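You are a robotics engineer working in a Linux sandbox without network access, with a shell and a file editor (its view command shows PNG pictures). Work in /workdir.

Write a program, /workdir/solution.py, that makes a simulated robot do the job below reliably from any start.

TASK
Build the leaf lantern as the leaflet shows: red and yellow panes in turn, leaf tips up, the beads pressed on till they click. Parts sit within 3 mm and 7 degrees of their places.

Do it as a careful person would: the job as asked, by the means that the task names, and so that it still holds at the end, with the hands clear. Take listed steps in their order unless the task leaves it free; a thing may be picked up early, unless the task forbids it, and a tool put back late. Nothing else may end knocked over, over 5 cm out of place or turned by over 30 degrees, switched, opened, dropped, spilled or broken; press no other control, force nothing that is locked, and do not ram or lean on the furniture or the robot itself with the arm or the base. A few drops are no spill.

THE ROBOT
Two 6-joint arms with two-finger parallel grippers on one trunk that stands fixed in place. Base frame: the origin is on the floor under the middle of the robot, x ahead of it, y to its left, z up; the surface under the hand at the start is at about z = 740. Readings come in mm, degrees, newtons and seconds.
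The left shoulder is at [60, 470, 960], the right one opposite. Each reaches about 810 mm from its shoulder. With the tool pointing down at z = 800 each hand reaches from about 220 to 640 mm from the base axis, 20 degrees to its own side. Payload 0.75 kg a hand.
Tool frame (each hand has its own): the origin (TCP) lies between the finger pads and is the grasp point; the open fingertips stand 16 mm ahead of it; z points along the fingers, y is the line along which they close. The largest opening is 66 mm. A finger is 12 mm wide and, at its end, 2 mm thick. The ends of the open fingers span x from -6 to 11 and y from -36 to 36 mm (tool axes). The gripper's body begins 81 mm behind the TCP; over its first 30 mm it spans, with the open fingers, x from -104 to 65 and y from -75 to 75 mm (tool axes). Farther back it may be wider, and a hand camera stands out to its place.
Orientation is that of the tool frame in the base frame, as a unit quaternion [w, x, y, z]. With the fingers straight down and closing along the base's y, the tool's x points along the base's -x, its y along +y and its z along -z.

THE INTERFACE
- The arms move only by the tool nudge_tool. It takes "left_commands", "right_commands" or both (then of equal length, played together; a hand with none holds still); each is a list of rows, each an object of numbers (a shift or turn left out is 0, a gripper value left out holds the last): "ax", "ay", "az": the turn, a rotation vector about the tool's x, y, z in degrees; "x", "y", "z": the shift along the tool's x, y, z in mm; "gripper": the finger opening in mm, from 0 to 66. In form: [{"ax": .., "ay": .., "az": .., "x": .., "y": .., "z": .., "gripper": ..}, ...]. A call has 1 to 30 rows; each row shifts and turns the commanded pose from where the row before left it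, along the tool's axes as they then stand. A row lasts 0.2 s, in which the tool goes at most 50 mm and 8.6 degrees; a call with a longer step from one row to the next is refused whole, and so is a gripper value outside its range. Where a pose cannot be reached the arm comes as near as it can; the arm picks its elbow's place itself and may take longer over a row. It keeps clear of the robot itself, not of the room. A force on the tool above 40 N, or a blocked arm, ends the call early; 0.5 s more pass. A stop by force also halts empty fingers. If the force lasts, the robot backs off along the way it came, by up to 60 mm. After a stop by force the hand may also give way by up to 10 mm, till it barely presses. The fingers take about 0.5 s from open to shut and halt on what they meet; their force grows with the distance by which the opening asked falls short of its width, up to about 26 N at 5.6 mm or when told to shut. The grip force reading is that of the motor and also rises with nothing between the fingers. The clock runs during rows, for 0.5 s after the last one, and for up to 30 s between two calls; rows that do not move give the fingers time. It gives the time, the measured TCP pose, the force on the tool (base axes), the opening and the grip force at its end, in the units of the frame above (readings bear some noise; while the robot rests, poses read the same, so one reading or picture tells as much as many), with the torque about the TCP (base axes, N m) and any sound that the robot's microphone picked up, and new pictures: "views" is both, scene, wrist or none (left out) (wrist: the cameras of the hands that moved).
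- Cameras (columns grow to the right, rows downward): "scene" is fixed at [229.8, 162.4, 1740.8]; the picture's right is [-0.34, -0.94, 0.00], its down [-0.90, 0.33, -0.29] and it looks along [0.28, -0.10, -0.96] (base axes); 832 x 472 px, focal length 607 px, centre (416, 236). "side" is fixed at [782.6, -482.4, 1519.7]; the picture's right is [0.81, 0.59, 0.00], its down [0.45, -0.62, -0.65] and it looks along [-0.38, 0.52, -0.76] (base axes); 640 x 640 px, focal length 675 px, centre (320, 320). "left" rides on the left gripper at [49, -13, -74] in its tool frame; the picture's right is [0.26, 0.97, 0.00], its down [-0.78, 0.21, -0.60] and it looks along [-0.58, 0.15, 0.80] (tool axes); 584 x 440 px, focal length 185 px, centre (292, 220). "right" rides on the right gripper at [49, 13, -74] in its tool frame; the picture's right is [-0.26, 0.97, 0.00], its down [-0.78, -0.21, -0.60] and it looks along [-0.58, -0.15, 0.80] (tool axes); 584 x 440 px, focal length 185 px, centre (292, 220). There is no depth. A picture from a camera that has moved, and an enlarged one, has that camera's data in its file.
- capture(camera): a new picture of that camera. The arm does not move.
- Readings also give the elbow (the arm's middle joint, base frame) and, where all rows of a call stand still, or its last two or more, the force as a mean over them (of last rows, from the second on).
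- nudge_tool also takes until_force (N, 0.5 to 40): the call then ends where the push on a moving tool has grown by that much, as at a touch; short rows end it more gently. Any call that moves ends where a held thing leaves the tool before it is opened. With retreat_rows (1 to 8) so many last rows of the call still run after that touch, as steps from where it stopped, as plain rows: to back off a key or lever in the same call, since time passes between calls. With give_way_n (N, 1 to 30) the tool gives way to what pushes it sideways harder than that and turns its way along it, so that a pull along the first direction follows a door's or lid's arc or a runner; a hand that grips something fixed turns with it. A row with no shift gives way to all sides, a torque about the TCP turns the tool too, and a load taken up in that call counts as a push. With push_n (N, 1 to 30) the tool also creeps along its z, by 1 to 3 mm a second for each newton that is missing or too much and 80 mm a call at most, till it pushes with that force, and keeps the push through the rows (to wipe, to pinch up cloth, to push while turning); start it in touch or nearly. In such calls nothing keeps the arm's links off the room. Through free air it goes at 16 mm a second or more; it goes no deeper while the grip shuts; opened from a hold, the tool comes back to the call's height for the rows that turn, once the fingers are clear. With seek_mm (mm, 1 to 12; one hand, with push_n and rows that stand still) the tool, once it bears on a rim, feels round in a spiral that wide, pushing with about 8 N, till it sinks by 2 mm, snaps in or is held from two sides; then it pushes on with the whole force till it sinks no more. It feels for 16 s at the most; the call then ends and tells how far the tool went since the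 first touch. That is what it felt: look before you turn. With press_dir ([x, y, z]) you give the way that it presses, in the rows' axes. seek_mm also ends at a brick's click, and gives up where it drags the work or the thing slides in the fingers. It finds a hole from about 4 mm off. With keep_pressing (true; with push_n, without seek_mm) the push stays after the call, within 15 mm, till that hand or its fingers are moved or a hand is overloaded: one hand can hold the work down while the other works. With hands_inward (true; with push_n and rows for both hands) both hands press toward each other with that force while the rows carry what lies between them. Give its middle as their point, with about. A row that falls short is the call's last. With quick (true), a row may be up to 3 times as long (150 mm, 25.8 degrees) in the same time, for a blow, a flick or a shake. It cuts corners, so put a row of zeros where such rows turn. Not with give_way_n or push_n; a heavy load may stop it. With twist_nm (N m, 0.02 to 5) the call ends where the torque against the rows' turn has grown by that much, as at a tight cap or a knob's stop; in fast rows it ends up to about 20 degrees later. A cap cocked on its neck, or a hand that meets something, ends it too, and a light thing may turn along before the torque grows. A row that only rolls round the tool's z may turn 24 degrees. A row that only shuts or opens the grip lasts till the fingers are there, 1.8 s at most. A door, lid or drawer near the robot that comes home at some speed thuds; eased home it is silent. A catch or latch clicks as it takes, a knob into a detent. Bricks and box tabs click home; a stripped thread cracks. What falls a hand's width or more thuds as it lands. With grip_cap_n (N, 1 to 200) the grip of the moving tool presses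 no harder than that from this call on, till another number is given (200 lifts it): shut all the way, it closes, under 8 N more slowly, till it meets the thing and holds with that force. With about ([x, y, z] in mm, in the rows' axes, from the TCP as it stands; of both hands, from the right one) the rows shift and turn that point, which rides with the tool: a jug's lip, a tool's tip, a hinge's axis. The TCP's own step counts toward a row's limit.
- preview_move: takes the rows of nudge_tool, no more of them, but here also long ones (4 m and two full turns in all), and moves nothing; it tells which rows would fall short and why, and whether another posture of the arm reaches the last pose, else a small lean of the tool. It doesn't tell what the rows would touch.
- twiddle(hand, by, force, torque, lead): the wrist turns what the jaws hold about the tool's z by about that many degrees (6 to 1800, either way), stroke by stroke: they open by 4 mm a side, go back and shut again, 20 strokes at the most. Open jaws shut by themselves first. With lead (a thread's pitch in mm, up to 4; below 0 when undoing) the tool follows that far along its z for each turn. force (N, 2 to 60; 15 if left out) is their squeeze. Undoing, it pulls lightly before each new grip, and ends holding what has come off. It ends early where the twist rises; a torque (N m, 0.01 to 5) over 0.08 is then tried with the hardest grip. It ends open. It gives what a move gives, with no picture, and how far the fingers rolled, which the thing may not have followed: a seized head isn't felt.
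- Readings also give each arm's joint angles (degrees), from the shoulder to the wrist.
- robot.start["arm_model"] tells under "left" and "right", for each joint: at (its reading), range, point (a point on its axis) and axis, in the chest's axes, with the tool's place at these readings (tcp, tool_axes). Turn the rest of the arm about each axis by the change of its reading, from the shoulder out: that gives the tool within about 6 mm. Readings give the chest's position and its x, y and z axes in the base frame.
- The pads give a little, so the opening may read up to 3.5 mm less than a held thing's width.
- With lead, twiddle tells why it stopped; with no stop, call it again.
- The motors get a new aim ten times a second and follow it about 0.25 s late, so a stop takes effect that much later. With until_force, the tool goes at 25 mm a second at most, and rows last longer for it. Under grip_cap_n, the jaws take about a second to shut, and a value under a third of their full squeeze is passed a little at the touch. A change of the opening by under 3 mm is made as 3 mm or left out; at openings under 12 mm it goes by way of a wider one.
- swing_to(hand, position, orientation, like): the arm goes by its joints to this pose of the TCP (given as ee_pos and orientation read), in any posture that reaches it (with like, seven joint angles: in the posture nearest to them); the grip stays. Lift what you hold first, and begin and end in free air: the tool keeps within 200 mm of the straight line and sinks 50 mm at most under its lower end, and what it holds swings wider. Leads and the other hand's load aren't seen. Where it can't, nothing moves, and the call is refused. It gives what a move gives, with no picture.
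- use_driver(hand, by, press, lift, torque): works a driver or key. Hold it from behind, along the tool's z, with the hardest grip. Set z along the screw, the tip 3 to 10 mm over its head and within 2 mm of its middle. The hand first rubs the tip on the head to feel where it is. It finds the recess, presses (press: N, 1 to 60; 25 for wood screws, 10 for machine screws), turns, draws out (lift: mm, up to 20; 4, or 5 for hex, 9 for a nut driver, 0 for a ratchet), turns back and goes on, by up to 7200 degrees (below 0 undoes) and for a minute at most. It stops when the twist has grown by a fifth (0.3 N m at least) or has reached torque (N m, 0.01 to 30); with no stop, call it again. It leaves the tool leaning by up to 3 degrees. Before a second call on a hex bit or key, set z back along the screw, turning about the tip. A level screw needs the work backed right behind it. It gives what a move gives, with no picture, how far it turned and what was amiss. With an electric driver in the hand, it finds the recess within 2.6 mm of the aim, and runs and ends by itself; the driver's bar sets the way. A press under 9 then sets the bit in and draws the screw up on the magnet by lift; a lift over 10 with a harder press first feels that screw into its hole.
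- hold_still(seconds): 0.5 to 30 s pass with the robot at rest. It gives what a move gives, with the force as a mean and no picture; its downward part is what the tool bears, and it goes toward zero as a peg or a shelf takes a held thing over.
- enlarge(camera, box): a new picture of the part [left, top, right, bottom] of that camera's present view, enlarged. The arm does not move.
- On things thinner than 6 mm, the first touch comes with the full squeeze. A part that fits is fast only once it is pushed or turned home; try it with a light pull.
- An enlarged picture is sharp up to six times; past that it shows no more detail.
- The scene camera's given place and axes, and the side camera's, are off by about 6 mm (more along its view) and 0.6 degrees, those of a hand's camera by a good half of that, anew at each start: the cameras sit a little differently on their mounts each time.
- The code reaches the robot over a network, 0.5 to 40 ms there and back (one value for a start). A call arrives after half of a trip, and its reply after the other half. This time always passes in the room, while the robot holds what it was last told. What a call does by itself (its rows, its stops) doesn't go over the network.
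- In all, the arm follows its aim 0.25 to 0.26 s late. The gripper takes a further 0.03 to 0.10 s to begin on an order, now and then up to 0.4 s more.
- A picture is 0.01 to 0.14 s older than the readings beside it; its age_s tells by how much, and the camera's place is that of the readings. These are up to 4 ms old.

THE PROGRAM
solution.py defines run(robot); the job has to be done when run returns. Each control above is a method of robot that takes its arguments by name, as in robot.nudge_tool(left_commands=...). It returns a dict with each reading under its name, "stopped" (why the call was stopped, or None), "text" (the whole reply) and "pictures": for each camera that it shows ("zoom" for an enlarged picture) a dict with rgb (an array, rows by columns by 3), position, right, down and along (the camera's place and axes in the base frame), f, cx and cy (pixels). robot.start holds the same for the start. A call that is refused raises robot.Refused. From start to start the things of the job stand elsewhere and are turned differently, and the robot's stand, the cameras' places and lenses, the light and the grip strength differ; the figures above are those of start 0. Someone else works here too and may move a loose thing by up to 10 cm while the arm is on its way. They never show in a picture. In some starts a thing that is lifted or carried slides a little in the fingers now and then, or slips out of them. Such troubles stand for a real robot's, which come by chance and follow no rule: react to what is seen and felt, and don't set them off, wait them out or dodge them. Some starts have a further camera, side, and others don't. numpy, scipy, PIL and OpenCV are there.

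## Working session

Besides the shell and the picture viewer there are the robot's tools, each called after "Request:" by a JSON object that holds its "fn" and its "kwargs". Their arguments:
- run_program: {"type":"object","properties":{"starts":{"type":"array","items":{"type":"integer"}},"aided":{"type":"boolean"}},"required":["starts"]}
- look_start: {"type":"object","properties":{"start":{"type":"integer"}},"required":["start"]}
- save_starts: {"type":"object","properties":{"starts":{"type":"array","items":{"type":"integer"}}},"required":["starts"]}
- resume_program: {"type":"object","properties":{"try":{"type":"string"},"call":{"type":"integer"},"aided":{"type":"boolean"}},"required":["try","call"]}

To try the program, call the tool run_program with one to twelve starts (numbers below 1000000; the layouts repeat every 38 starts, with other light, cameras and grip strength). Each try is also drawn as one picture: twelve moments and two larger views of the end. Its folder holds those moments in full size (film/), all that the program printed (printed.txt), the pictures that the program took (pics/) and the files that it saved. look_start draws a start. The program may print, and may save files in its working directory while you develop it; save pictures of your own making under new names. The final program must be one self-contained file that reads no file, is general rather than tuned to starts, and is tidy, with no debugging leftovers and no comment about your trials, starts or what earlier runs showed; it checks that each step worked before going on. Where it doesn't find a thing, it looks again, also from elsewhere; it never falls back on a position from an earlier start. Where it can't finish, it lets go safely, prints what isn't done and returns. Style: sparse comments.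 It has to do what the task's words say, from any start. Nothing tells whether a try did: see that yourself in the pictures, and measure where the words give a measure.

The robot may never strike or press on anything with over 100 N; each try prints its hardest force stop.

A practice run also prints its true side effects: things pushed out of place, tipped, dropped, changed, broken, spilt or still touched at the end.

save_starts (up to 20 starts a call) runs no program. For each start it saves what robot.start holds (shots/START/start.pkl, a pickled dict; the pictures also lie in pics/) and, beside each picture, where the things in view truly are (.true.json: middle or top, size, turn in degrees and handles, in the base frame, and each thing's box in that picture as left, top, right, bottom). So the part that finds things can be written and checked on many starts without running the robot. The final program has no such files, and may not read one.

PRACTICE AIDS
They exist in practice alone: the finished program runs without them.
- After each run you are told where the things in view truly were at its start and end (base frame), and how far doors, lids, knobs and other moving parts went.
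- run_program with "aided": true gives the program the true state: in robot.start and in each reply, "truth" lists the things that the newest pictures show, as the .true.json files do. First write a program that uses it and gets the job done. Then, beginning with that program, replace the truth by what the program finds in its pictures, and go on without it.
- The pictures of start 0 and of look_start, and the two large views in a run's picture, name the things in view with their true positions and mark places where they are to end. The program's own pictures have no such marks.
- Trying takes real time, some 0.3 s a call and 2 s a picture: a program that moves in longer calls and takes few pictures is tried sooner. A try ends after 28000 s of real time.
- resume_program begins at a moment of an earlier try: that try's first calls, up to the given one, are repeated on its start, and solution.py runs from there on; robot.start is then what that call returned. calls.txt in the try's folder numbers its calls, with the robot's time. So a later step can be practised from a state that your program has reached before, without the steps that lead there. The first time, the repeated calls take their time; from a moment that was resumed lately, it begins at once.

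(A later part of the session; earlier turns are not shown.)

```bash
cd /workdir && cat src/i_job.py | head -420
```

```text
# ---------------------------------------------------------------- the job

POST_FOOT = BASE_TOP - TENON
SLOTS = {
    LIGHT: [shift(z=BASE_TOP - RECESS)],
    POST: [S @ upright((0, 0, POST_FOOT), 180) for S in SPOKES],
    PANE: [turn(EZ, 30 + 60 * k) @ shift(PIN_RING * math.cos(30 * RAD), 0, BASE_TOP) for k in range(6)],
    ROOF: [shift(z=POST_FOOT + POST_TOP)],
    BEAD: [S @ shift(z=POST_FOOT + POST_TOP + ROOF_THICK) for S in SPOKES],
}
KIT = [(BASE, 1, None), (POST, 6, None), (ROOF, 1, None), (LIGHT, 1, None), (PANE, 3, "red"), (PANE, 3, "yellow"),
       (BEAD, 6, None)]
FIRST_LOOKS = [(330, 130, 175, -20, 0), (330, 130, 170, -95, 0), (350, 150, 170, 50, 0), (440, 50, 175, -25, 25),
               (290, 270, 170, 0, -20), (450, 240, 175, -10, 15)]
PRESSES = [(force, 0) for force in (3, 6, 9, 12, 15, 19)]
SWAYS = [(19, pull) for pull in (2.5, 5, 7.5, 10, 5, 0, -3, 0)]
NEAR, FAR = (70, 100, 140, 190), (130, 160, 200, 250)


def corners(things):
    return np.concatenate([apply(t.T, t.kind.points) for t in things])


def apart(kind, A, B):
    """How far the corners of a thing lie apart in two poses."""
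    return np.linalg.norm(apply(A, kind.points) - apply(like(kind, B, A), kind.points), axis=1).max()


def like(kind, T, goal):
    """Of the poses that look like T, the nearest to the goal."""
    poses = T @ (turns(6) if kind is BASE else HANDLING[kind].turns)
    return max(poses, key=lambda pose: np.trace(pose[:3, :3].T @ goal[:3, :3]))


def face_on(normal):
    return lambda sight: 6 * (1 - abs(sight @ normal))


class Job:
    def __init__(self, robot):
        self.ears = Ears()
        self.arms = left, right = Arm(robot, "left", self.ears), Arm(robot, "right", self.ears)
        left.other, right.other = right, left
        self.bench = self.base = self.lost = self.slot = None
        self.failures, self.costs, self.colours = collections.Counter(), {}, None

    # ------------------------------------------------------------ moving

    def obstacles(self, arm):
        return Obstacles(self.bench.fixed + self.bench.solids(arm.thing) + arm.other.solids())

    def moved(self, arm, done):
        """After a move: is all well with the arm and what it holds?"""
        if arm.thing:
            arm.thing.T = arm.pose @ arm.hold
            if arm.width < arm.held_width - min(4, arm.held_width / 2):
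                thing, arm.thing = arm.thing, None
                raise Lost(thing, "slipped out of the fingers")
        if not done:
            raise Trouble("the %s arm was stopped" % arm.side)

    def line(self, arm, T, **options):
        self.moved(arm, arm.line(T, **options))

    def settle(self, arm, T, tip=(0, 0, 0), tol=(0.6, 1.5, 0.8)):
        off = arm.settle(T, tip, tol)
        self.moved(arm, True)
        return off

    def travel(self, arm, T, opening=None, parking=False):
        if not (parking or arm.other.parked or arm.other.thing):
            self.park(arm.other)
        obstacles, width = self.obstacles(arm), arm.width if opening is None else opening
        A, B = way_out(arm, arm.pose, obstacles, arm.width, width), way_out(arm, T, obstacles, width, arm.width)
        path = way_between(arm, A, B, obstacles, (arm.width, width))
        arm.parked = False
        if np.abs(gap(arm.pose, A)).max() > 1:
            self.line(arm, A)
        self.moved(arm, arm.follow(path, grip=opening, pause=1))
        if B is not T:
            self.line(arm, T, pause=1)

    def park(self, arm):
        sign = 1 if arm.side == "left" else -1
        T = pointing((280, sign * 440, 270), -sign * 20)
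        if self.bench:
            self.travel(arm, T, None if arm.thing else 66, parking=True)
        else:
            arm.follow(arm.curved(arm.q, arm.reachable(T)))
        arm.parked = True

    def go_see(self, pts, distances, dislike, busy=()):
        """Bring a free hand to where its camera shows these points, and tell which; None if none gets there."""
        free = [arm for arm in self.arms if not arm.thing]
        busy = list(busy) + [s for arm in self.arms if arm.thing for s in arm.solids()]
        found = vantage(free, Obstacles(self.bench.fixed + self.bench.solids() + busy), pts, distances, dislike)
        if found:
            self.travel(*found, 66)
            return found[0]

    # ------------------------------------------------------------ finding things

    def look(self, arm, *closer):
        """A picture, and enlarged ones of these sets of points."""
        view = arm.capture()
        return [view] + [zoom for pts in closer if (zoom := arm.enlarge(view, pts))]

    def survey(self):
        """Calibrate both arms on the mat's grid, and find the kit."""
        views = []
        for arm in self.arms:
            arm.rest()
        for arm, sign in zip(self.arms, (1, -1)):
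            self.park(arm.other)
            if arm.other.locks:
                arm.cal.x[12:18] = arm.other.cal.x[12:18]
            for x, y, z, yaw, tilt in FIRST_LOOKS:
                arm.follow(arm.curved(arm.q, arm.reachable(pointing((x, sign * y, z), sign * yaw, tilt))), pause=1)
                views.append(arm.capture())
            arm.parked = False
            if arm.locks < 3:
                raise Trouble("the mat's grid was not found")
        views = [v for v in views if v.locked]
        for attempt in range(4):
            self.bench = Bench(views, self.arms[0].trunk())
            self.bench.fixed.append((Solid(block((0, 900), (-900, 900), (0, 135))), np.eye(4)))
            views += self.sweep(self.bench.spread((0.04, 0.25, 0.5, 0.75, 0.92) if attempt else (0.04, 0.85)), views)
            self.bench = Bench(views, self.arms[0].trunk())
            missing = [kind.name for kind in self.find_missing(views) if kind is not BEAD]
            if not missing:
                self.bench.add_holders()
                return
        raise Trouble("not all of the kit was found: " + ", ".join(missing))

    def sweep(self, points, before):
        """A picture of each of these places, from a new side."""
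        views = []
        for point in points:
            seen = [unit(w.T[:3, 3] - point) for w in before + views if w.shows(w.project(point))]
            if arm := self.go_see(point + ring(9), FAR, unlike(seen, 65)):
                views += self.look(arm)
        return views

    def find_missing(self, views):
        """Look in the views for what the kit lacks, and tell which kinds it still lacks."""
        bench, lacking = self.bench, []
        for kind, count, colour in KIT:
            wanted = count - len(bench.all(kind, colour))
            if wanted and len(bench.find(views, kind, wanted, colour)) < wanted:
                lacking.append(kind)
        for base in bench.all(BASE):
            if self.base not in (None, base):
                self.put_lantern(like(BASE, base.T, self.base.T))
                bench.things[bench.things.index(base)] = self.base
            self.base = self.base or base
        return lacking

    def search(self, kind, near=None):
        """Look for missing things of a kind: first round where one was, then all over the bench."""
        for arm in self.arms:
            if arm.thing and not arm.parked:
                self.park(arm)
        rounds = [self.bench.spread(shares) for shares in ((0.04, 0.25), (0.5, 0.75, 0.92), (0, 0.2, 0.4), (0.6, 0.8, 1))]
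        if near is not None:
            rounds.insert(0, (*near[:2], 20) + ring(35, 0, 3))
        views = []
        for points in rounds:
            views += self.sweep(points, views)
            lacking = self.find_missing(views)
            P('  search', kind.name, [k.name for k in lacking]); TR(self.arms[0].robot)  # dev
            if kind not in lacking:
                break
        SHOW('search', views, self.bench.all(kind)[-1:] or [self.base], [])  # dev

    def examine(self, bead):
        """See from close by how a bead lies."""
        views, sights, share = [], [], 0
        for n in range(4):
            arm = self.go_see(bead.middle + ring(6), NEAR, unlike(sights, 48))
            if not arm:
                break
            views.append(self.look(arm, bead.middle + block((-17, 17), (-17, 17), (-14, 14)))[-1])
            sights.append(unit(views[-1].T[:3, 3] - bead.middle))
            if n:
                share, clarity = self.bench.pose_bead(bead, views)
                P('  examine', bead.middle, round(lean(bead.T)), round(share, 2), round(clarity, 2))  # dev
                SHOW('examine', views, [bead], self.bench.solids(bead))  # dev
                if share < 0.3 or clarity > 0.15:
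                    break
        if share < 0.3:
            raise Lost(bead, "is not where it was")
        bead.sure = True

    def locate(self, arm, thing):
        """Look again at a thing that is about to be taken."""
        views, before = self.look(arm, corners([thing])), thing.T
        tilt, yaw = {PANE: (1.5, 1), POST: (0.7, 0.1)}.get(thing.kind, (0.7, 4))
        if arm.other.thing is thing:
            found = self.bench.refit(thing, views, (2, 2, 2), (2, 2, 2), arm.other.solids())
        else:
            found = self.bench.refit(thing, views, (1.2, 1.2, 0.2), (tilt, tilt, yaw))
            if found.share < (0.4 if thing.kind in (PANE, BEAD) else 0.6):
                wide = self.bench.refit(thing, views, (7, 7, 0.2), (tilt, tilt, 3 * yaw))
                found = wide if wide.share > found.share + 0.1 else found
        P('  locate', thing.kind.name, gap(before, found.T) / DEG, round(found.share, 2), found.count, views[0].locked)  # dev
        SHOW('locate', views, [Thing(thing.kind, found.T)], self.bench.solids(thing))  # dev
        if found.count > 20 and found.share < 0.28:
            raise Trouble("the offered part was not seen") if arm.other.thing is thing else Lost(thing, "is not where it was")
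        thing.T = found.T
        if apart(thing.kind, before, found.T) > 9:
            raise Trouble("the %s has moved" % thing.kind.name)

    def feel_hold(self, arm, views):
        """Measure how the thing lies in the fingers."""
        thing, tool = arm.thing, arm.pose
        thing.T, pad = tool @ arm.hold, tool @ shift(2, 0, 8)
        blockers = self.bench.solids(thing)
        fall = np.r_[EZ - tool[2, 1] * tool[:3, 1], 0, 0, 0]
        found = fit([thing], views, blockers, pad, doubt((1.2, 0.5, 1.2), (0.7, 2, 1), tool))
        wide = fit([thing], views, blockers, pad, doubt((2.5, 0.5, 2.5), (1, 10, 2), tool) + 20 * np.outer(fall, fall))
        if wide.share > max(found.share + 0.06, 0.4) and wide.count > found.count / 2:
            found = wide
        P('  hold', thing.kind.name, gap(inv(tool) @ pad, inv(tool) @ found.T) / DEG, round(found.share, 2), round(wide.share, 2), found.count, len(views))  # dev
        thing.T = found.T @ inv(pad) @ thing.T
        SHOW('hold', views, [thing], blockers)  # dev
        arm.hold = inv(tool) @ thing.T

    def lantern(self):
        return [t for t in self.bench.things if t is not self.base and t.slot is not None] + [self.base]

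    def put_lantern(self, T):
        move = T @ inv(self.base.T)
        for part in self.lantern():
            part.T = T if part is self.base else move @ part.T

    def feel_lantern(self, views):
        """Measure where the base and the parts on it are."""
        parts, before = self.lantern(), self.base.T
        blockers = self.bench.solids(*parts)
        found = fit(parts, views, blockers, before, doubt((0.6, 0.6, 0.15), (0.03, 0.03, 0.5)))
        if found.share < 0.5:
            wide = fit(parts, views, blockers, before, doubt((6, 6, 0.15), (0.03, 0.03, 5)))
            found = wide if wide.share > found.share + 0.1 else found
        P('  lantern', gap(before, found.T) / DEG, round(found.share, 2), found.count, views[0].locked)  # dev
        if found.count > 40:
            if found.share < 0.2:
                SHOW('nolantern', views, parts, blockers)  # dev
                raise Lost(self.base, "is not where it was")
            self.put_lantern(upright((*found.T[:2, 3], before[2, 3]), heading(found.T)))
        SHOW('lantern', views, parts, blockers)  # dev

    def watch(self, arm, pts, but=None):
        """A close picture of these points at the lantern, its camera's place set right by the lantern itself."""
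        view = self.look(arm, pts)[-1]
        view.mask(arm.other.solids())
        parts = [part for part in self.lantern() if part is not but]
        found = fit(parts, [view], self.bench.solids(*parts), self.base.T, doubt((2.5, 2.5, 1.5), (0.05, 0.05, 0.5)))
        P('  watch', gap(self.base.T, found.T) / DEG, round(found.share, 2), found.count)  # dev
        view.T = self.base.T @ inv(found.T) @ view.T
        return [view] if found.share > 0.3 else []

    # ------------------------------------------------------------ handling

    def take(self, thing, arm, grasp, pose):
        thing.T = like(thing.kind, thing.T, pose)
        giver = arm.other if arm.other.thing is thing else None
        self.travel(arm, thing.T @ grasp.pose @ shift(z=-STAND_OFF), grasp.opening)
        self.locate(arm, thing)
        self.line(arm, thing.T @ grasp.pose @ shift(z=-20), step=12)
        self.settle(arm, thing.T @ grasp.pose @ shift(z=-20), tol=(1.2, 2, 1.5))
        self.locate(arm, thing)
        self.line(arm, thing.T @ grasp.pose, step=8)
        off = self.settle(arm, thing.T @ grasp.pose, tol=(0.8, 1, 1))
        seen = gap(inv(grasp.pose), inv(arm.pose) @ thing.T)
        width = arm.grip(0)
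        P('  grip', arm.side, width, round(off, 2), seen / DEG)  # dev
        if not grasp.width - min(4, grasp.width * 0.7) < width < grasp.width + 2:
            self.let_go(arm, grasp)
            thing.sure = thing.kind is not BEAD
            raise Trouble("the fingers missed the " + thing.kind.name)
        arm.thing, arm.grasp, arm.held_width = thing, grasp, width
        arm.hold = turn(EY, seen[4] / RAD) @ inv(grasp.pose)
        at = apply(inv(thing.T), apply(arm.pose, (2, 0, 8)))
        arm.hold = shift(*((2, 0, 8) - apply(arm.hold, at)) * (1, 0, 1)) @ arm.hold
        if giver:
            self.let_go(giver, giver.grasp)
            self.park(giver)
        else:
            self.draw(arm, raised(arm.pose, HANDLING[thing.kind].lift + thing.sunk))
        self.feel_hold(arm, self.look(arm, corners([thing])))

    def draw(self, arm, T):
        """Rise to T by short stages, so that a thing which binds in its seat takes nothing along."""
        start, stalls = arm.pose, 0
        while (left := T[2, 3] - arm.pose[2, 3]) > 3:
            self.line(arm, raised(T, min(7 + 3 * stalls - left, 3 + 2 * stalls)), step=8, free=False)
            stalls += T[2, 3] - arm.pose[2, 3] > left - 1
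            P('  draw', gap(T, arm.pose) / DEG, stalls)  # dev
            if stalls > 3:
                self.line(arm, start, step=8, free=False)
                self.let_go(arm, arm.grasp)
                raise Trouble("a part binds in its seat")
        arm.thing.sunk = 0.0

    def let_go(self, arm, grasp):
        arm.thing = None
        arm.send([arm.q + arm.bands.lead(arm.q, 0)], pause=3, grip=grasp.opening)
        arm.line(arm.pose @ shift(z=-STAND_OFF), step=12, pause=1)

    def offer(self, thing, arm, grasp, tool):
        self.travel(arm, tool)
        self.feel_hold(arm, self.look(arm, corners([thing])))

    def rest(self, thing, arm, grasp, pose):
        self.travel(arm, raised(pose, 15) @ inv(arm.hold))
        self.feel_hold(arm, self.look(arm, corners([thing])))
        self.settle(arm, raised(pose, 6) @ inv(arm.hold), tol=(3, 2, 1.5))
        self.line(arm, raised(pose, -0.7) @ inv(arm.hold), step=4, free=False)
        thing.T = shift(*thing.middle[:2] - apply(pose, thing.kind.middle)[:2]) @ pose
        thing.sure = thing.kind is not BEAD
        self.let_go(arm, grasp)

    def post_watcher(self, arm, pose):
        """Bring the free hand to watch a fitting that the holding hand's camera can't judge."""
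        tools = [raised(pose, h) @ inv(arm.hold) @ shift(z=-back) for h in (0, 45, 90) for back in (0, STAND_OFF)]
        busy = [s for T in tools if (q := arm.reachable(T, 3, 2)) is not None for s in arm.solids(q)]
        if arm.thing.kind is ROOF:
            return self.go_see(apply(pose, ring(75, -25)), (190, 230, 280), unlike([], 25), busy)
        if arm.thing.kind is PANE and arm.grasp.width < PANE_WIDE / 2:
            return self.go_see(apply(pose, block((0,), (-15, 15), (112, 130, 150))), FAR, face_on(pose[:3, 0]), busy)

    def fit(self, thing, arm, grasp, pose):
        kind, handling = thing.kind, HANDLING[thing.kind]
        place, foot = inv(self.base.T) @ pose, kind.points[kind.points[:, 2] < 1]

        def tool(height, aside=(0, 0)):
            return shift(*aside, height) @ self.base.T @ place @ inv(arm.hold)

        def measure():
            low = apply(thing.T, kind.points[kind.points[:, 2] < 25])
            views = self.look(arm, np.r_[low, low - (0, 0, 15)])
            if kind is not ROOF:
                self.feel_lantern(views)
            elif watcher:
                self.feel_lantern(self.look(watcher, corners(self.lantern())))
            if kind is PANE and watcher:
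                views += self.watch(watcher, np.r_[corners([thing]), apply(pose, block((-10, 10), (-42, 42), (40, 108)))])
            self.feel_hold(arm, views)
            TR(arm.robot)  # dev

        error = lambda: gap(self.base.T @ place, arm.pose @ arm.hold) / DEG  # dev
        self.travel(arm, tool(handling.clear + 5))
        watcher = self.post_watcher(arm, pose)
        measure()
        self.settle(arm, tool(handling.clear), arm.hold[:3, 3], (1, 2, 1))
        probe, aside = min(handling.entry, 8), np.zeros(2)
        enough = 5 if kind is BEAD else probe / 2 - 0.5
        self.ears.clicked = False
        for attempt in range(8):
            self.line(arm, tool(handling.entry + 4, aside), step=6)
            measure()
            off = self.settle(arm, tool(handling.entry + 3, aside), arm.hold[:3, 3], (0.45, 1.2, 0.7))
            P('  hover', error(), round(off, 2))  # dev
            self.line(arm, tool(handling.entry - probe, aside), step=4, free=False, pause=1)
            P('  probe', error(), arm.force)  # dev
            measure()
            P('  seen', error())  # dev
            miss = apply(thing.T, foot) - apply(self.base.T @ place, foot)
            entered = miss[:, 2].max() < handling.entry - enough and np.linalg.norm(miss[:, :2].mean(0)) < 3.5
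            if entered or self.ears.clicked:
                seat = seating(arm, arm.held(3), kind, self.base.T @ place, Obstacles(self.bench.fixed + self.bench.solids(thing)))
                break
            aside = ring(0.5 + attempt * 0.12, 0, 1, 137 * attempt)[0, :2] * (attempt > 0)
        else:
            seat = None
        if not seat:
            thing.sunk = probe
            self.draw(arm, tool(handling.clear))
            raise Trouble("the %s does not go in" % kind.name)
        self.line(arm, tool(seat[1] - 1), step=10, free=False)
        if kind is BEAD and not seat[1]:
            self.press(arm, tool(0), apply(arm.hold, kind.middle), PRESSES)
        P('  home', error(), arm.force, seat[1])  # dev
        thing.T, thing.slot = self.base.T @ place, self.slot
        self.let_go(arm, grasp)
        thing.fast = kind is not BEAD or self.ears.clicked
        if kind is not BEAD:
            self.check(thing, self.watch(watcher or arm, np.r_[corners([thing]), corners([thing]) + (0, 0, 15)], thing), seat[1])

    def press(self, arm, home, tip, forces):
        """Bear on a bead with these forces, down and toward the shoulder, till it clicks."""
        q, point, toward = arm.q, apply(home, tip), inward(arm, home)
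        for down, pull in forces:
            off = apply(arm.pose, tip) - point
            if self.ears.clicked or off[2] < -5:
                break
            if off @ toward > 8 and pull > 5:
                continue
            if not arm.press(q, point, toward * pull - EZ * down):
                break
            P('  press', down, pull, apply(arm.pose, tip) - point, round(arm.force @ -toward, 1), round(arm.force[2], 1), self.ears.clicked, self.ears.beads_on)  # dev

    def click(self, bead):
        """Press a bead home with the tips of the shut fingers."""
        obstacles = Obstacles(self.bench.fixed + self.bench.solids(bead))
        ways = [(found[0] + 3 * poke.cost + arm.parked + self.failures["click", arm, poke.name], arm, poke, found[1])
                for arm in self.arms for poke in POKES if (found := taking(arm, poke, BEAD, bead.T, obstacles, 20))]
        if not ways or self.failures["click"] > 5:
            raise Defeat("a bead could not be pressed home")
        _, arm, poke, pose = min(ways, key=lambda way: way[0])
        self.failures.update(["click", ("click", arm, poke.name)])
        place, tip = inv(self.base.T) @ pose @ poke.pose, apply(inv(poke.pose), (0, 0, BEAD_HIGH))
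        P('click', arm.side, poke.name)  # dev
        self.travel(arm, raised(self.base.T @ place, 20), 0)
        self.feel_lantern(self.look(arm, corners([bead]) - (0, 0, 8)))
        home = self.base.T @ place
        self.line(arm, raised(home, 7), step=6)
        off = self.settle(arm, raised(home, 5), tip, (0.6, 1.5, 2))
```

```bash
cd /workdir && cat src/i_job.py | tail -n +421; cat src/z_main.py
```

```text
        P('  over', round(off, 2), apply(arm.pose, tip) - apply(home, tip))  # dev
        self.line(arm, raised(home, 1), step=4, free=False)
        self.press(arm, home, tip, PRESSES + SWAYS * (poke.cost > 0 or not bead.fast))
        SHOW('pressed', self.look(arm, corners([bead])), [bead], []); TR(arm.robot)  # dev
        self.line(arm, raised(home, 20), step=6, free=False, pause=1)
        bead.fast |= self.ears.clicked
        if not self.ears.clicked:
            self.check(bead, self.watch(arm, corners([bead]) - (0, 0, 8), bead), 0)

    def check(self, part, views, drop):
        """See that a part which was let go sits in its place."""
        kind, sights = part.kind, []
        for more in (True, True, False):
            there = self.bench.refit(part, views, (0.7, 0.7, 0.5), (0.7, 0.7, 1))
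            found = self.bench.refit(part, views, (2.5, 2.5, 2.5 + drop / 2), (3, 3, 3))
            astray = found.share > there.share + 0.08 and apart(kind, part.T, found.T) > 3
            P('  check', gap(part.T, found.T) / DEG, round(there.share, 2), round(found.share, 2), there.count); TR(self.arms[0].robot)  # dev
            if views: SHOW('check', views, [Thing(kind, found.T)], self.bench.solids(part))  # dev
            if there.count > 15 and there.share > 0.4 and not astray:
                return
            pts = apply(part.T, kind.middle + 0.5 * (kind.points - kind.middle))
            if more and (arm := self.go_see(pts, FAR, unlike(sights, 35))):
                views = views + self.watch(arm, corners([part]), part)
                sights.append(unit(arm.pose[:3, 3] - part.middle))
        if there.count > 15 and max(there.share, found.share) < 0.25:
            part.slot = None
            raise Lost(part, "is not in its place")
        if astray:
            part.sunk = max(0, part.T[2, 3] + HANDLING[kind].entry - found.T[2, 3])
            part.T, part.slot = found.T, None
            raise Trouble("the %s is not home" % kind.name)

    # ------------------------------------------------------------ the steps of the leaflet

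    def open_slots(self, kind):
        return sorted(set(range(len(SLOTS[kind]))) - {part.slot for part in self.bench.all(kind) if part.fast})

    def next_slot(self, kind):
        """The open slot that would suffer most from being left to the last, unless its best pane is still hemmed in."""
        def cost(k, others):
            obstacles = Obstacles(self.bench.fixed + self.bench.solids() + [
                s for j in others if j != k for s in Thing(kind, self.base.T @ SLOTS[kind][j]).solids])
            best = 99
            for grasp in sorted(HANDLING[kind].grasps, key=lambda g: g.cost):
                for arm in self.arms if grasp.cost < best else ():
                    best = min(best, (fitting(arm, grasp, kind, self.base.T @ SLOTS[kind][k], obstacles) or [99])[0])
            return best

        @functools.cache
        def regret(k):
            loose = self.loose(kind, k)
            found = loose and self.plan(loose, kind, k)
            return found[2] - self.match(loose, [j for j in slots if j % 2 == k % 2]) if found else 99

        slots = self.open_slots(kind)
        if len(slots) == 1:
            return slots[0]
        order = sorted(slots, key=lambda k: 0.99 * cost(k, ()) - cost(k, slots))
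        for k in order:
            if kind is not PANE or regret(k) < 4:
                return k
        return min(order, key=regret)

    def loose(self, kind, slot):
        things = [t for t in self.bench.all(kind, self.colours[slot] if kind is PANE else None) if t.slot is None]
        return [t for t in things if t.sunk] or things

    def match(self, panes, slots):
        """The least cost of bringing these panes to these slots."""
        return min((sum(self.costs.get(pair, 10) for pair in zip(order, slots)) for order in itertools.permutations(panes)))

    def lay_out(self):
        """Reckon what each pane would cost in each slot, and choose which slots are to be the red ones."""
        panes, bench = self.bench.all(PANE), copy.copy(self.bench)
        for pane, k in itertools.product(panes, range(6)):
            bench.things = [t for t in self.bench.things if t is pane or t not in panes]
            found = best_route(bench, self.arms, {pane: 0}, self.base.T @ SLOTS[PANE][k], collections.Counter())
            self.costs[pane, k] = found[2] if found else 80
        reds, yellows = self.bench.all(PANE, "red"), self.bench.all(PANE, "yellow")
        first = min((0, 1), key=lambda k: self.match(reds, range(k, 6, 2)) + self.match(yellows, range(1 - k, 6, 2)))
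        self.colours = ["red" if k % 2 == first else "yellow" for k in range(6)]

    def plan(self, loose, kind, slot):
        others = [k for k in self.open_slots(PANE) if k != slot and k % 2 == slot % 2]
        things = {thing: self.match([t for t in loose if t is not thing], others) if kind is PANE else 0 for thing in loose}
        return best_route(self.bench, self.arms, things, self.base.T @ SLOTS[kind][slot], self.failures)

    def advance(self, kind):
        """Plan from the present state, and take the plan's first step."""
        if self.lost:
            thing, self.lost = self.lost, None
            self.search(thing.kind, thing.middle)
        for part in self.bench.all(kind):
            if part.slot == self.slot and self.bench.all(BASE):
                return self.click(part)
        loose = self.loose(kind, self.slot)
        if not loose or not self.bench.all(BASE):
            self.failures["search"] += 1
            if self.failures["search"] > 2:
                raise Defeat("a %s was not found" % (BASE if loose else kind).name)
            return self.search(BASE if loose else kind)
        found = self.plan(loose, kind, self.slot)
        if not found:
            for arm in self.arms:
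                if arm.thing:
                    return self.put_down(arm)
            raise Defeat("the hands have no way to fit a " + kind.name)
        thing, steps, cost = found
        P(kind.name, self.slot, 'from', thing.T[:3, 3], round(cost, 1), [(s.verb, s.arm.side[0], s.grasp.name, s.grasp.slack) for s in steps])  # dev
        if not thing.sure:
            return self.examine(thing)
        for step in steps[:2 if steps[0].verb == "offer" else 1]:
            try:
                getattr(self, step.verb)(thing, *step[1:])
            except Lost:
                raise
            except Trouble:
                self.failures[step.verb, step.arm, step.grasp.name] += 1
                raise

    def attempt(self, step, *arguments):
        """Take a step, and tell what went wrong in it."""
        try:
            step(*arguments)
        except Trouble as trouble:
            P('  TROUBLE', trouble); TR(self.arms[0].robot)  # dev
            if isinstance(trouble, Lost) and trouble.thing in self.bench.things:
                self.lost = trouble.thing
                self.bench.things.remove(self.lost)
            checkpoint(self.arms[0].robot, self, 'trouble')  # dev
            return str(trouble)

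    def fill(self, kind):
        """Fit all parts of a kind, going on from whatever happens."""
        while self.open_slots(kind):
            self.failures.clear()
            self.slot, last = self.next_slot(kind), "too many steps"
            for _ in range(30):
                last = self.attempt(self.advance, kind) or last
                if self.slot not in self.open_slots(kind):
                    break
            else:
                raise Defeat(last)
            checkpoint(self.arms[0].robot, self, '%s %d' % (kind.name, self.slot))  # dev

    def build(self):
        self.fill(LIGHT)
        self.fill(POST)
        self.lay_out()
        self.fill(PANE)
        self.fill(ROOF)
        self.ears.beads_on = 0
        if len(self.bench.all(BEAD)) < 6:
            self.search(BEAD)
        self.fill(BEAD)
        for n in range(18):
            if self.ears.beads_on >= 6:
                return
            self.failures.clear()
            self.ears.clicked = False
            self.attempt(self.click, self.bench.all(BEAD)[n % 6])
            self.fill(BEAD)
        raise Defeat("a bead came loose and could not be pressed home")

    def put_down(self, arm):
        """Set what the arm holds back in its place or on a free part of the mat, upright if that can be done."""
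        thing, grasp = arm.thing, arm.held(2)
        obstacles, spots = Obstacles(self.bench.fixed + self.bench.solids(thing)), list(rests(self.bench, self.arms, thing))
        for T in [thing.origin] + spots * (thing.kind not in (POST, PANE)):
            if found := taking(arm, grasp, thing.kind, T, obstacles, 15):
                return self.rest(thing, arm, grasp, found[1])
        pts, ways = np.r_[arm.hand.cloud(grasp.opening).pts, apply(arm.hold, thing.kind.points)], []
        for spot, yaw, tilt in itertools.product({(*T[:2, 3], 0) for T in spots}, ALL_ROUND, range(-60, 61, 15)):
            tool = pointing(spot, yaw, tilt)
            tool = raised(tool, 2 - apply(tool, pts)[:, 2].min())
            if arm.reachable(tool) is not None and room(arm, raised(tool, 5), obstacles, grasp.opening) > 4:
                ways.append((apply(tool @ arm.hold, thing.kind.middle)[2], tool))
        if not ways:
            raise Defeat("there is no free place for the " + thing.kind.name)
        tool = min(ways, key=lambda way: way[0])[1]
        self.travel(arm, raised(tool, 15))
        self.line(arm, tool, step=4, free=False)
        self.let_go(arm, grasp)
        raise Lost(thing, "was laid aside")

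    def finish(self):
        """Empty both hands and take them clear of the work."""
        for arm in sorted(self.arms, key=lambda arm: not arm.thing) * 2:
            try:
                if arm.thing:
                    self.put_down(arm)
                if not arm.parked:
                    self.park(arm)
            except (Trouble, Defeat) as trouble:
                print("While clearing the hands, %s." % trouble)

    def undone(self):
        counts = {kind: len(self.open_slots(kind) if self.bench else SLOTS[kind]) for kind in SLOTS}
        return ", ".join("%d x %s" % (count, kind.name) for kind, count in counts.items() if count)


def run(robot):
    robot = Counted(robot)  # dev
    job = Job(robot)
    try:
        job.survey()
        checkpoint(robot, job, 'survey')  # dev
        job.build()
    except (Trouble, Defeat, robot.Refused) as problem:
        print("Stopped: %s." % problem)
        P("Stopped: %s." % problem)  # dev
    job.finish()
    TR(robot, 'end'); checkpoint(robot, job, 'end')  # dev
    print("Not fitted: %s." % job.undone() if job.undone() else "The lantern is built.")
```

```bash
cd /workdir && cat src/g_plan.py src/h_moves.py
```

```text
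# ---------------------------------------------------------------- planning

# A grasp's pose is the tool's in the thing's frame; slack is how much less room than usual will do for it.
Grasp = collections.namedtuple("Grasp", "name pose width opening cost slack", defaults=[0])
# The fitting: how high over its place the part meets its seat and is clear of it; the cost of letting it slide home so far.
Handling = collections.namedtuple("Handling", "grasps turns entry clear drops lift hands")
Step = collections.namedtuple("Step", "verb arm grasp T")
STAND_OFF, ROOMY, TRANSFER = 45.0, 16.0, 5.0


def grasps(points, yaws, tilts, width, opening, pad, cost=0.0):
    return [Grasp((p, yaw, tilt), pointing(p, yaw, tilt) @ shift(-pad[0], 0, -pad[1]), width, opening,
                  cost + 0.2 * i + abs(tilt) / 90) for i, p in enumerate(points) for yaw in yaws for tilt in tilts]


def turns(count):
    return np.array([turn(EZ, 360 * k / count) for k in range(count)])


PIN_FREE = PIN_TOP - POST_TOP - ROOF_THICK
TILTS = (0, 15, 30, 42, 52, 62)
HANDLING = {
    LIGHT: Handling(grasps([(0, 0, 13)], [0], TILTS[:5], 38, 54, (3, 12)), turns(24), RECESS, RECESS + 5, {0: 0}, 15, False),
    POST: Handling(grasps([(0, 0, 85), (0, 0, 60), (0, 0, 32)], [30, 90], TILTS + (-25, 90, -90), 16, 32, (1.5, 5)),
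                   turns(3), TENON, TENON + 5, {0: 0}, 20, True),
    PANE: Handling(grasps([(0, 0, 76), (0, 13, 78), (0, -14, 74), (0, -16, 40), (0, -16, 20)], [90], TILTS + (-25, 72, 90), 3, 18, (2, 8))
                   + grasps([(0, 0, 77), (0, 0, 45), (0, 0, 22)], [0], TILTS + (90, -90), PANE_WIDE, 66, (2, 10), 1.0),
                   turns(2), POST_TOP - TENON, PIN_TOP - TENON + 5, {d: d / 20 for d in range(0, 49, 8)}, 20, True),
    ROOF: Handling(grasps([(0, 0, 26.5)], [0, 15, 30, 45], TILTS[:5], 26, 46, (2, 7)),
                   turns(6), PIN_TOP - POST_TOP, PIN_TOP - POST_TOP + 6, {0: 0}, 15, False),
    BEAD: Handling(grasps([(0, 0, BEAD_HIGH / 2)], [0], range(-165, 181, 15), 15.6, 29, (2.5, 12.5)),
                   turns(24), PIN_FREE, PIN_FREE + 5, {0: 0, 2: 2, 4: 2.2}, 15, False),
}
POKES = [poke for tilt in TILTS[:4] for poke in grasps([(0, 0, BEAD_HIGH)], [0], [tilt], 0, 0, (6 if tilt else 2, 16))]


def strain(q):
    """How ill a posture suits fine work."""
    q = np.degrees(q)
    return 2.5 * soft(q[2], 55, 15) ** 2 + 1.5 * soft(q[4], 45, 12) ** 2 + abs(q[3]) / 150 + abs(q[5]) / 300


def awkward(tool):
    """A cost for slanted fingers, more so with the camera on their upper side."""
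    return 1.2 * abs(tool[2, 0]) ** 2 + 2.5 * max(tool[2, 0], 0) + 8 * abs(tool[2, 1])


def wrist_within(arm, tools, reach=597):
    wrists = tools[..., :3, :3] @ arm.chain.wrist_in_tool + tools[..., :3, 3]
    return np.linalg.norm(wrists - apply(arm.cal.stand(), arm.chain.shoulder), axis=-1) < reach


def postures(arm, grasp, kind, T, rise):
    """The thing's like-looking poses at T that the arm reaches with this grasp, also that much higher; best first."""
    poses, found, margins = T @ HANDLING[kind].turns, [], (17 - 3 * grasp.slack, 13 - 2 * grasp.slack)
    tools = poses @ grasp.pose
    fine = (tools[:, 2, 2] < -0.4 + grasp.slack / 10) & (np.abs(tools[:, 2, 1]) < 0.2)
    fine &= wrist_within(arm, raised(tools, rise), 602 + 2 * grasp.slack)
    for pose, tool in zip(poses[fine], tools[fine]):
        low, high = arm.reachable(tool, *margins), arm.reachable(raised(tool, rise), *margins)
        if low is not None and high is not None and arm.reachable(tool @ shift(z=-STAND_OFF), 8, 6) is not None:
            found.append((max(strain(low), strain(high)) + awkward(tool), pose))
    return sorted(found, key=lambda f: f[0])


def tightness(arm, grasp, tool, rise, obstacles):
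    """A cost for little room round the hand as it opens, backs off or rises; None if there is none."""
    least = 6.0
    for opening, T in ([(grasp.opening, tool @ shift(z=-d)) for d in (0, 15, 30, STAND_OFF)]
                       + [(grasp.width, raised(tool, z)) for z in (0, 12, rise)]):
        least = obstacles.room(arm.hand.cloud(opening), T, least)
        if least < 1 - 0.7 * grasp.slack:
            return None
    return (6 - least) / 4


def taking(arm, grasp, kind, T, obstacles, lift):
    """The best way to take up or set down a thing at T with this grasp: its cost and the thing's pose."""
    best = None
    for cost, pose in postures(arm, grasp, kind, T, lift):
        if best is None or cost + 0.4 < best[0]:
            tight = tightness(arm, grasp, pose @ grasp.pose, lift, obstacles)
            if tight is not None and (best is None or cost + tight < best[0]):
                best = cost + tight, pose
    return best


def seating(arm, grasp, kind, pose, obstacles, limit=99.0):
    """The cost, if under the limit, of fitting a part in this very pose, and how far it is to slide home."""
    best, handling = None, HANDLING[kind]
    for drop, cost in handling.drops.items():
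        if cost + 0.4 < limit:
            tight = tightness(arm, grasp, raised(pose @ grasp.pose, drop), handling.clear - drop, obstacles)
            if tight is not None and cost + tight < limit:
                limit = cost + tight
                best = limit, drop
    return best


def fitting(arm, grasp, kind, T, obstacles):
    """The best way to fit a part at T with this grasp: its cost and the part's pose."""
    best = None
    for cost, pose in postures(arm, grasp, kind, T, HANDLING[kind].clear):
        seat = seating(arm, grasp, kind, pose, obstacles, (best[0] if best else 99) - cost)
        if seat:
            best = cost + seat[0], pose
    return best and (best[0] + grasp.cost, best[1])


def handing(giver, held, taker, grasp, kind):
    """The best meeting of two hands on a thing: its cost, the giver's pose, and the thing's as the taker sees it."""
    best, sign = None, 1 if giver.side == "left" else -1
    hand = Obstacles(giver.hand.solids(np.eye(4), held.opening))
    for twist in HANDLING[kind].turns:
        across = inv(held.pose) @ twist @ grasp.pose
        room = hand.room(taker.hand.cloud(grasp.opening), across, 24)
        if room < 12 or hand.room(taker.hand.cloud(grasp.opening), across @ shift(z=-25), 24) < 12:
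            continue
        tools = np.array([pointing((x, sign * 10, 250), -sign * yaw, tilt)
                          for x in (330, 400) for yaw in (20, 50, 80) for tilt in (0, 25, 50)])
        for tool in tools[wrist_within(giver, tools, 585) & wrist_within(taker, tools @ across, 585)]:
            qs = giver.reachable(tool), taker.reachable(tool @ across), taker.reachable(tool @ across @ shift(z=-STAND_OFF))
            if all(q is not None for q in qs) and (tool @ across)[2, 2] < -0.2:
                cost = (strain(qs[0]) + strain(qs[1])) / 2 + (24 - room) / 6
                if best is None or cost < best[0]:
                    best = cost, tool, tool @ inv(held.pose) @ twist
    return best


def rests(bench, arms, thing):
    """Poses in which a thing can be set down on a free part of the mat, to be taken anew."""
    size, rim = thing.kind.radius, 30 + thing.kind.radius
    xs, ys = (np.arange(a + rim, b - rim, 10.0) for a, b in zip(bench.low, bench.high))
    spots = np.array([(x, y, 6) for x in xs for y in ys])
    free = np.min([solid.distance(apply(inv(T), spots)) for solid, T in bench.solids(thing)], 0) - size
    far = [np.linalg.norm(spots - apply(arm.cal.stand(), arm.chain.shoulder), axis=1) for arm in arms]
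    for distance in (np.maximum(*far), *far):
        for spot in spots[free > 15][np.argsort((np.maximum(distance, 430) - 2 * np.minimum(free, 65))[free > 15])[:1]]:
            yield shift(*spot[:2])
            if thing.kind is BEAD:
                yield from (upright((*spot[:2], 7.8), yaw) @ ON_SIDE @ shift(z=-BEAD_HIGH / 2) for yaw in ALL_ROUND)


def route(bench, arms, things, goal, failures, slack):
    """The cheapest steps that bring one of the things to the goal, by way of the other hand or the mat if need be.

    things gives for each the cost of choosing it; steps that have failed cost more.
    """
    kind = next(iter(things)).kind
    handling = HANDLING[kind]
    holder = next((arm for arm in arms if arm.thing in things), None)
    options = [grasp._replace(slack=slack) for grasp in handling.grasps] + ([holder.held(slack + 1)] if holder else [])
    holds = [(arm, i) for arm in arms for i in range(len(handling.grasps))]
    around = functools.cache(lambda thing: Obstacles(bench.fixed + bench.solids(thing)))
    seated = Obstacles(bench.fixed + bench.solids(*[t for t in things if t.sunk or holder]))
    spots = functools.cache(lambda thing: list(rests(bench, arms, thing)))
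    fits = functools.cache(lambda arm, i: fitting(arm, options[i], kind, goal, seated))
    least = min([fits(*hold)[0] for hold in holds if fits(*hold)], default=None)
    if least is None:
        return None
    queue, count, done = [], itertools.count(), set()

    def rest_of(state):
        hold = state[1:] if isinstance(state[1], Arm) else None
        return 0 if state[1] == "goal" else least if not hold else min((fits(*hold) or [99])[0], least + TRANSFER)

    def push(cost, state, steps, work=None):
        if state not in done:
            heapq.heappush(queue, (cost + rest_of(state), next(count), cost, state, steps, work))

    @functools.cache
    def on_bench(verb, thing, spot, arm, i):
        T, sunk = (thing.T, thing.sunk) if spot is None else (spots(thing)[spot], 0)
        found = taking(arm, options[i], kind, T, around(thing), handling.lift + sunk)
        return found and (found[0], [Step(verb, arm, options[i], found[1])])

    def hand_over(arm, i, j):
        found = handing(arm, options[i], arm.other, options[j], kind)
        return found and (found[0], [Step("offer", arm, options[i], found[1]), Step("take", arm.other, options[j], found[2])])

    def fit_in(arm, i):
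        return fits(arm, i) and (fits(arm, i)[0], [Step("fit", arm, options[i], fits(arm, i)[1])])

    for thing in [holder.thing] if holder else things:
        push(0 if holder else things[thing], (thing, holder, len(options) - 1) if holder else (thing, None), [])
    while queue:
        _, _, cost, state, steps, work = heapq.heappop(queue)
        if state in done or cost > 4 * TRANSFER + 20 + things[state[0]]:
            continue
        if work:
            found = work()
            if found:
                shunned = sum(2 * failures[step.verb, step.arm, step.grasp.name] ** 2 for step in found[1])
                push(cost + found[0] + shunned, state, steps + found[1])
            continue
        done.add(state)
        thing, where = state[:2]
        if where == "goal":
            return thing, steps, cost
        if not isinstance(where, Arm):
            for arm, i in holds:
                push(cost, (thing, arm, i), steps, functools.partial(on_bench, "take", thing, where, arm, i))
            continue
        arm, i = state[1:]
        push(cost, (thing, "goal"), steps, functools.partial(fit_in, arm, i))
        if handling.hands:
            for j in range(len(handling.grasps)):
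                push(cost + TRANSFER, (thing, arm.other, j), steps, functools.partial(hand_over, arm, i, j))
        else:
            for spot in range(len(spots(thing))):
                push(cost + TRANSFER, (thing, spot), steps, functools.partial(on_bench, "rest", thing, spot, arm, i))


def best_route(*problem):
    """A route with the usual room, or with less where that saves much."""
    best = None
    for slack in (0, 1, 2):
        if best is None or len(best[1]) > 4:
            found = route(*problem, slack)
            if found and (best is None or found[2] + 4 * slack < best[2]):
                best = found[0], found[1], found[2] + 4 * slack
    return best


# ---------------------------------------------------------------- moving about

SIGHTS = [(0, 0), (0, 30), (0, 55), (25, 0), (20, 40), (35, 35)]


def room(arm, T, obstacles, opening, enough=ROOMY + 1):
    least = obstacles.room(arm.hand.cloud(opening), T, enough)
    return obstacles.room(arm.thing.kind.cloud, T @ arm.hold, least) if arm.thing else least


def inward(arm, T):
    return unit((apply(arm.cal.stand(), arm.chain.shoulder) - T[:3, 3]) * (1, 1, 0))


def way_out(arm, T, obstacles, opening, later):
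    """A pose that a straight line from T reaches, with room all round for the fingers to go to the later opening."""
    def roomy(pose):
        return room(arm, pose, obstacles, (opening, later)) >= ROOMY

    if roomy(T):
        return T
    start = room(arm, T, obstacles, opening)
    ways = [EZ, -T[:3, 2]] + [unit(EZ + k * inward(arm, T)) for k in (0.4, 1, 2.5)]
    for slack in (0, 3):
        for way in ways:
            for far in range(6, 220, 6):
                end = shift(*way * far) @ T
                if room(arm, end, obstacles, opening) < min(start, 4) - 0.5 - slack or arm.reachable(end, 9, 7) is None:
                    break
                if roomy(end):
                    return end
    raise Trouble("the %s hand has no free way" % arm.side)


def way_between(arm, A, B, obstacles, openings):
    """Joint angles from one roomy pose to another, over what lies between."""
    def aside(T, up, back):
        for pull in range(0, 240, 30):
            q = arm.reachable(shift(*up * EZ + pull * inward(arm, T)) @ T @ shift(z=-back))
            if q is not None:
                return [q]
        return []

    a, b = arm.reachable(A, 3, 2), arm.reachable(B, 3, 2)
    if a is not None and b is not None:
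        for up, back in ((0, 0), (35, 0), (70, 0), (0, 70), (110, 0), (60, 90), (170, 0), (0, 150), (240, 0)):
            for first, last in ((0, 0),) if up + back == 0 else ((0, 1), (1, 0), (1, 1)):
                stations = [a] + aside(A, up, back) * first + aside(B, up, back) * last + [b]
                checks = (q for p, r in zip(stations, stations[1:])
                          for q in np.linspace(p, r, 2 + int(np.abs(r - p) @ (40, 40, 25, 15, 18, 8))))
                if all(room(arm, arm.cal.tool(q), obstacles, openings) > ROOMY - 3 for q in checks):
                    return [q for p, r in zip(stations, stations[1:]) for q in arm.curved(p, r)]
    raise Trouble("the %s hand finds no way there" % arm.side)


def vantage(arms, obstacles, pts, distances, dislike):
    """An arm and a pose that show these points; dislike gives a cost for each direction from them to the eye."""
    found, point = [], pts.mean(0)
    for arm, yaw, (tilt, ahead), far in itertools.product(arms, range(0, 360, 20), SIGHTS, distances):
        T = pointing(point, yaw, tilt) @ shift(far * math.sin(ahead * RAD), 0, -far * math.cos(ahead * RAD))
        q = arm.reachable(T, 25, 20) if wrist_within(arm, T) else None
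        if q is not None:
            eye = (T @ arm.cal.lens())[:3, 3]
            found.append((strain(q) + tilt / 60 + far / 80 + 0.5 * arm.parked + dislike(unit(eye - point)), arm, T, q, eye))
    solids = [(solid, inv(back)) for solid, back in obstacles.solids if solid.distance(apply(back, [point]))[0] > 0]
    best = None
    for cost, arm, T, q, eye in sorted(found, key=lambda f: f[0]):
        if best is not None and cost > best[0]:
            break
        cost += 6 * hidden(eye, pts, solids, 0).mean()
        if best is None or cost < best[0]:
            if room(arm, T, obstacles, 66) >= ROOMY and obstacles.room(FOREARM.cloud, arm.forearm(q), 11) > 10:
                best = cost, arm, T
    return best and best[1:]


def unlike(sights, elevation=55):
    """A dislike of views like earlier ones, and of those much steeper or flatter than this."""
    def cost(sight):
        alike = max([soft(sight @ other, 0.4, 1) for other in sights], default=0)
        return 4 * alike + abs(math.degrees(math.asin(sight[2])) - elevation) / 25
    return cost
```

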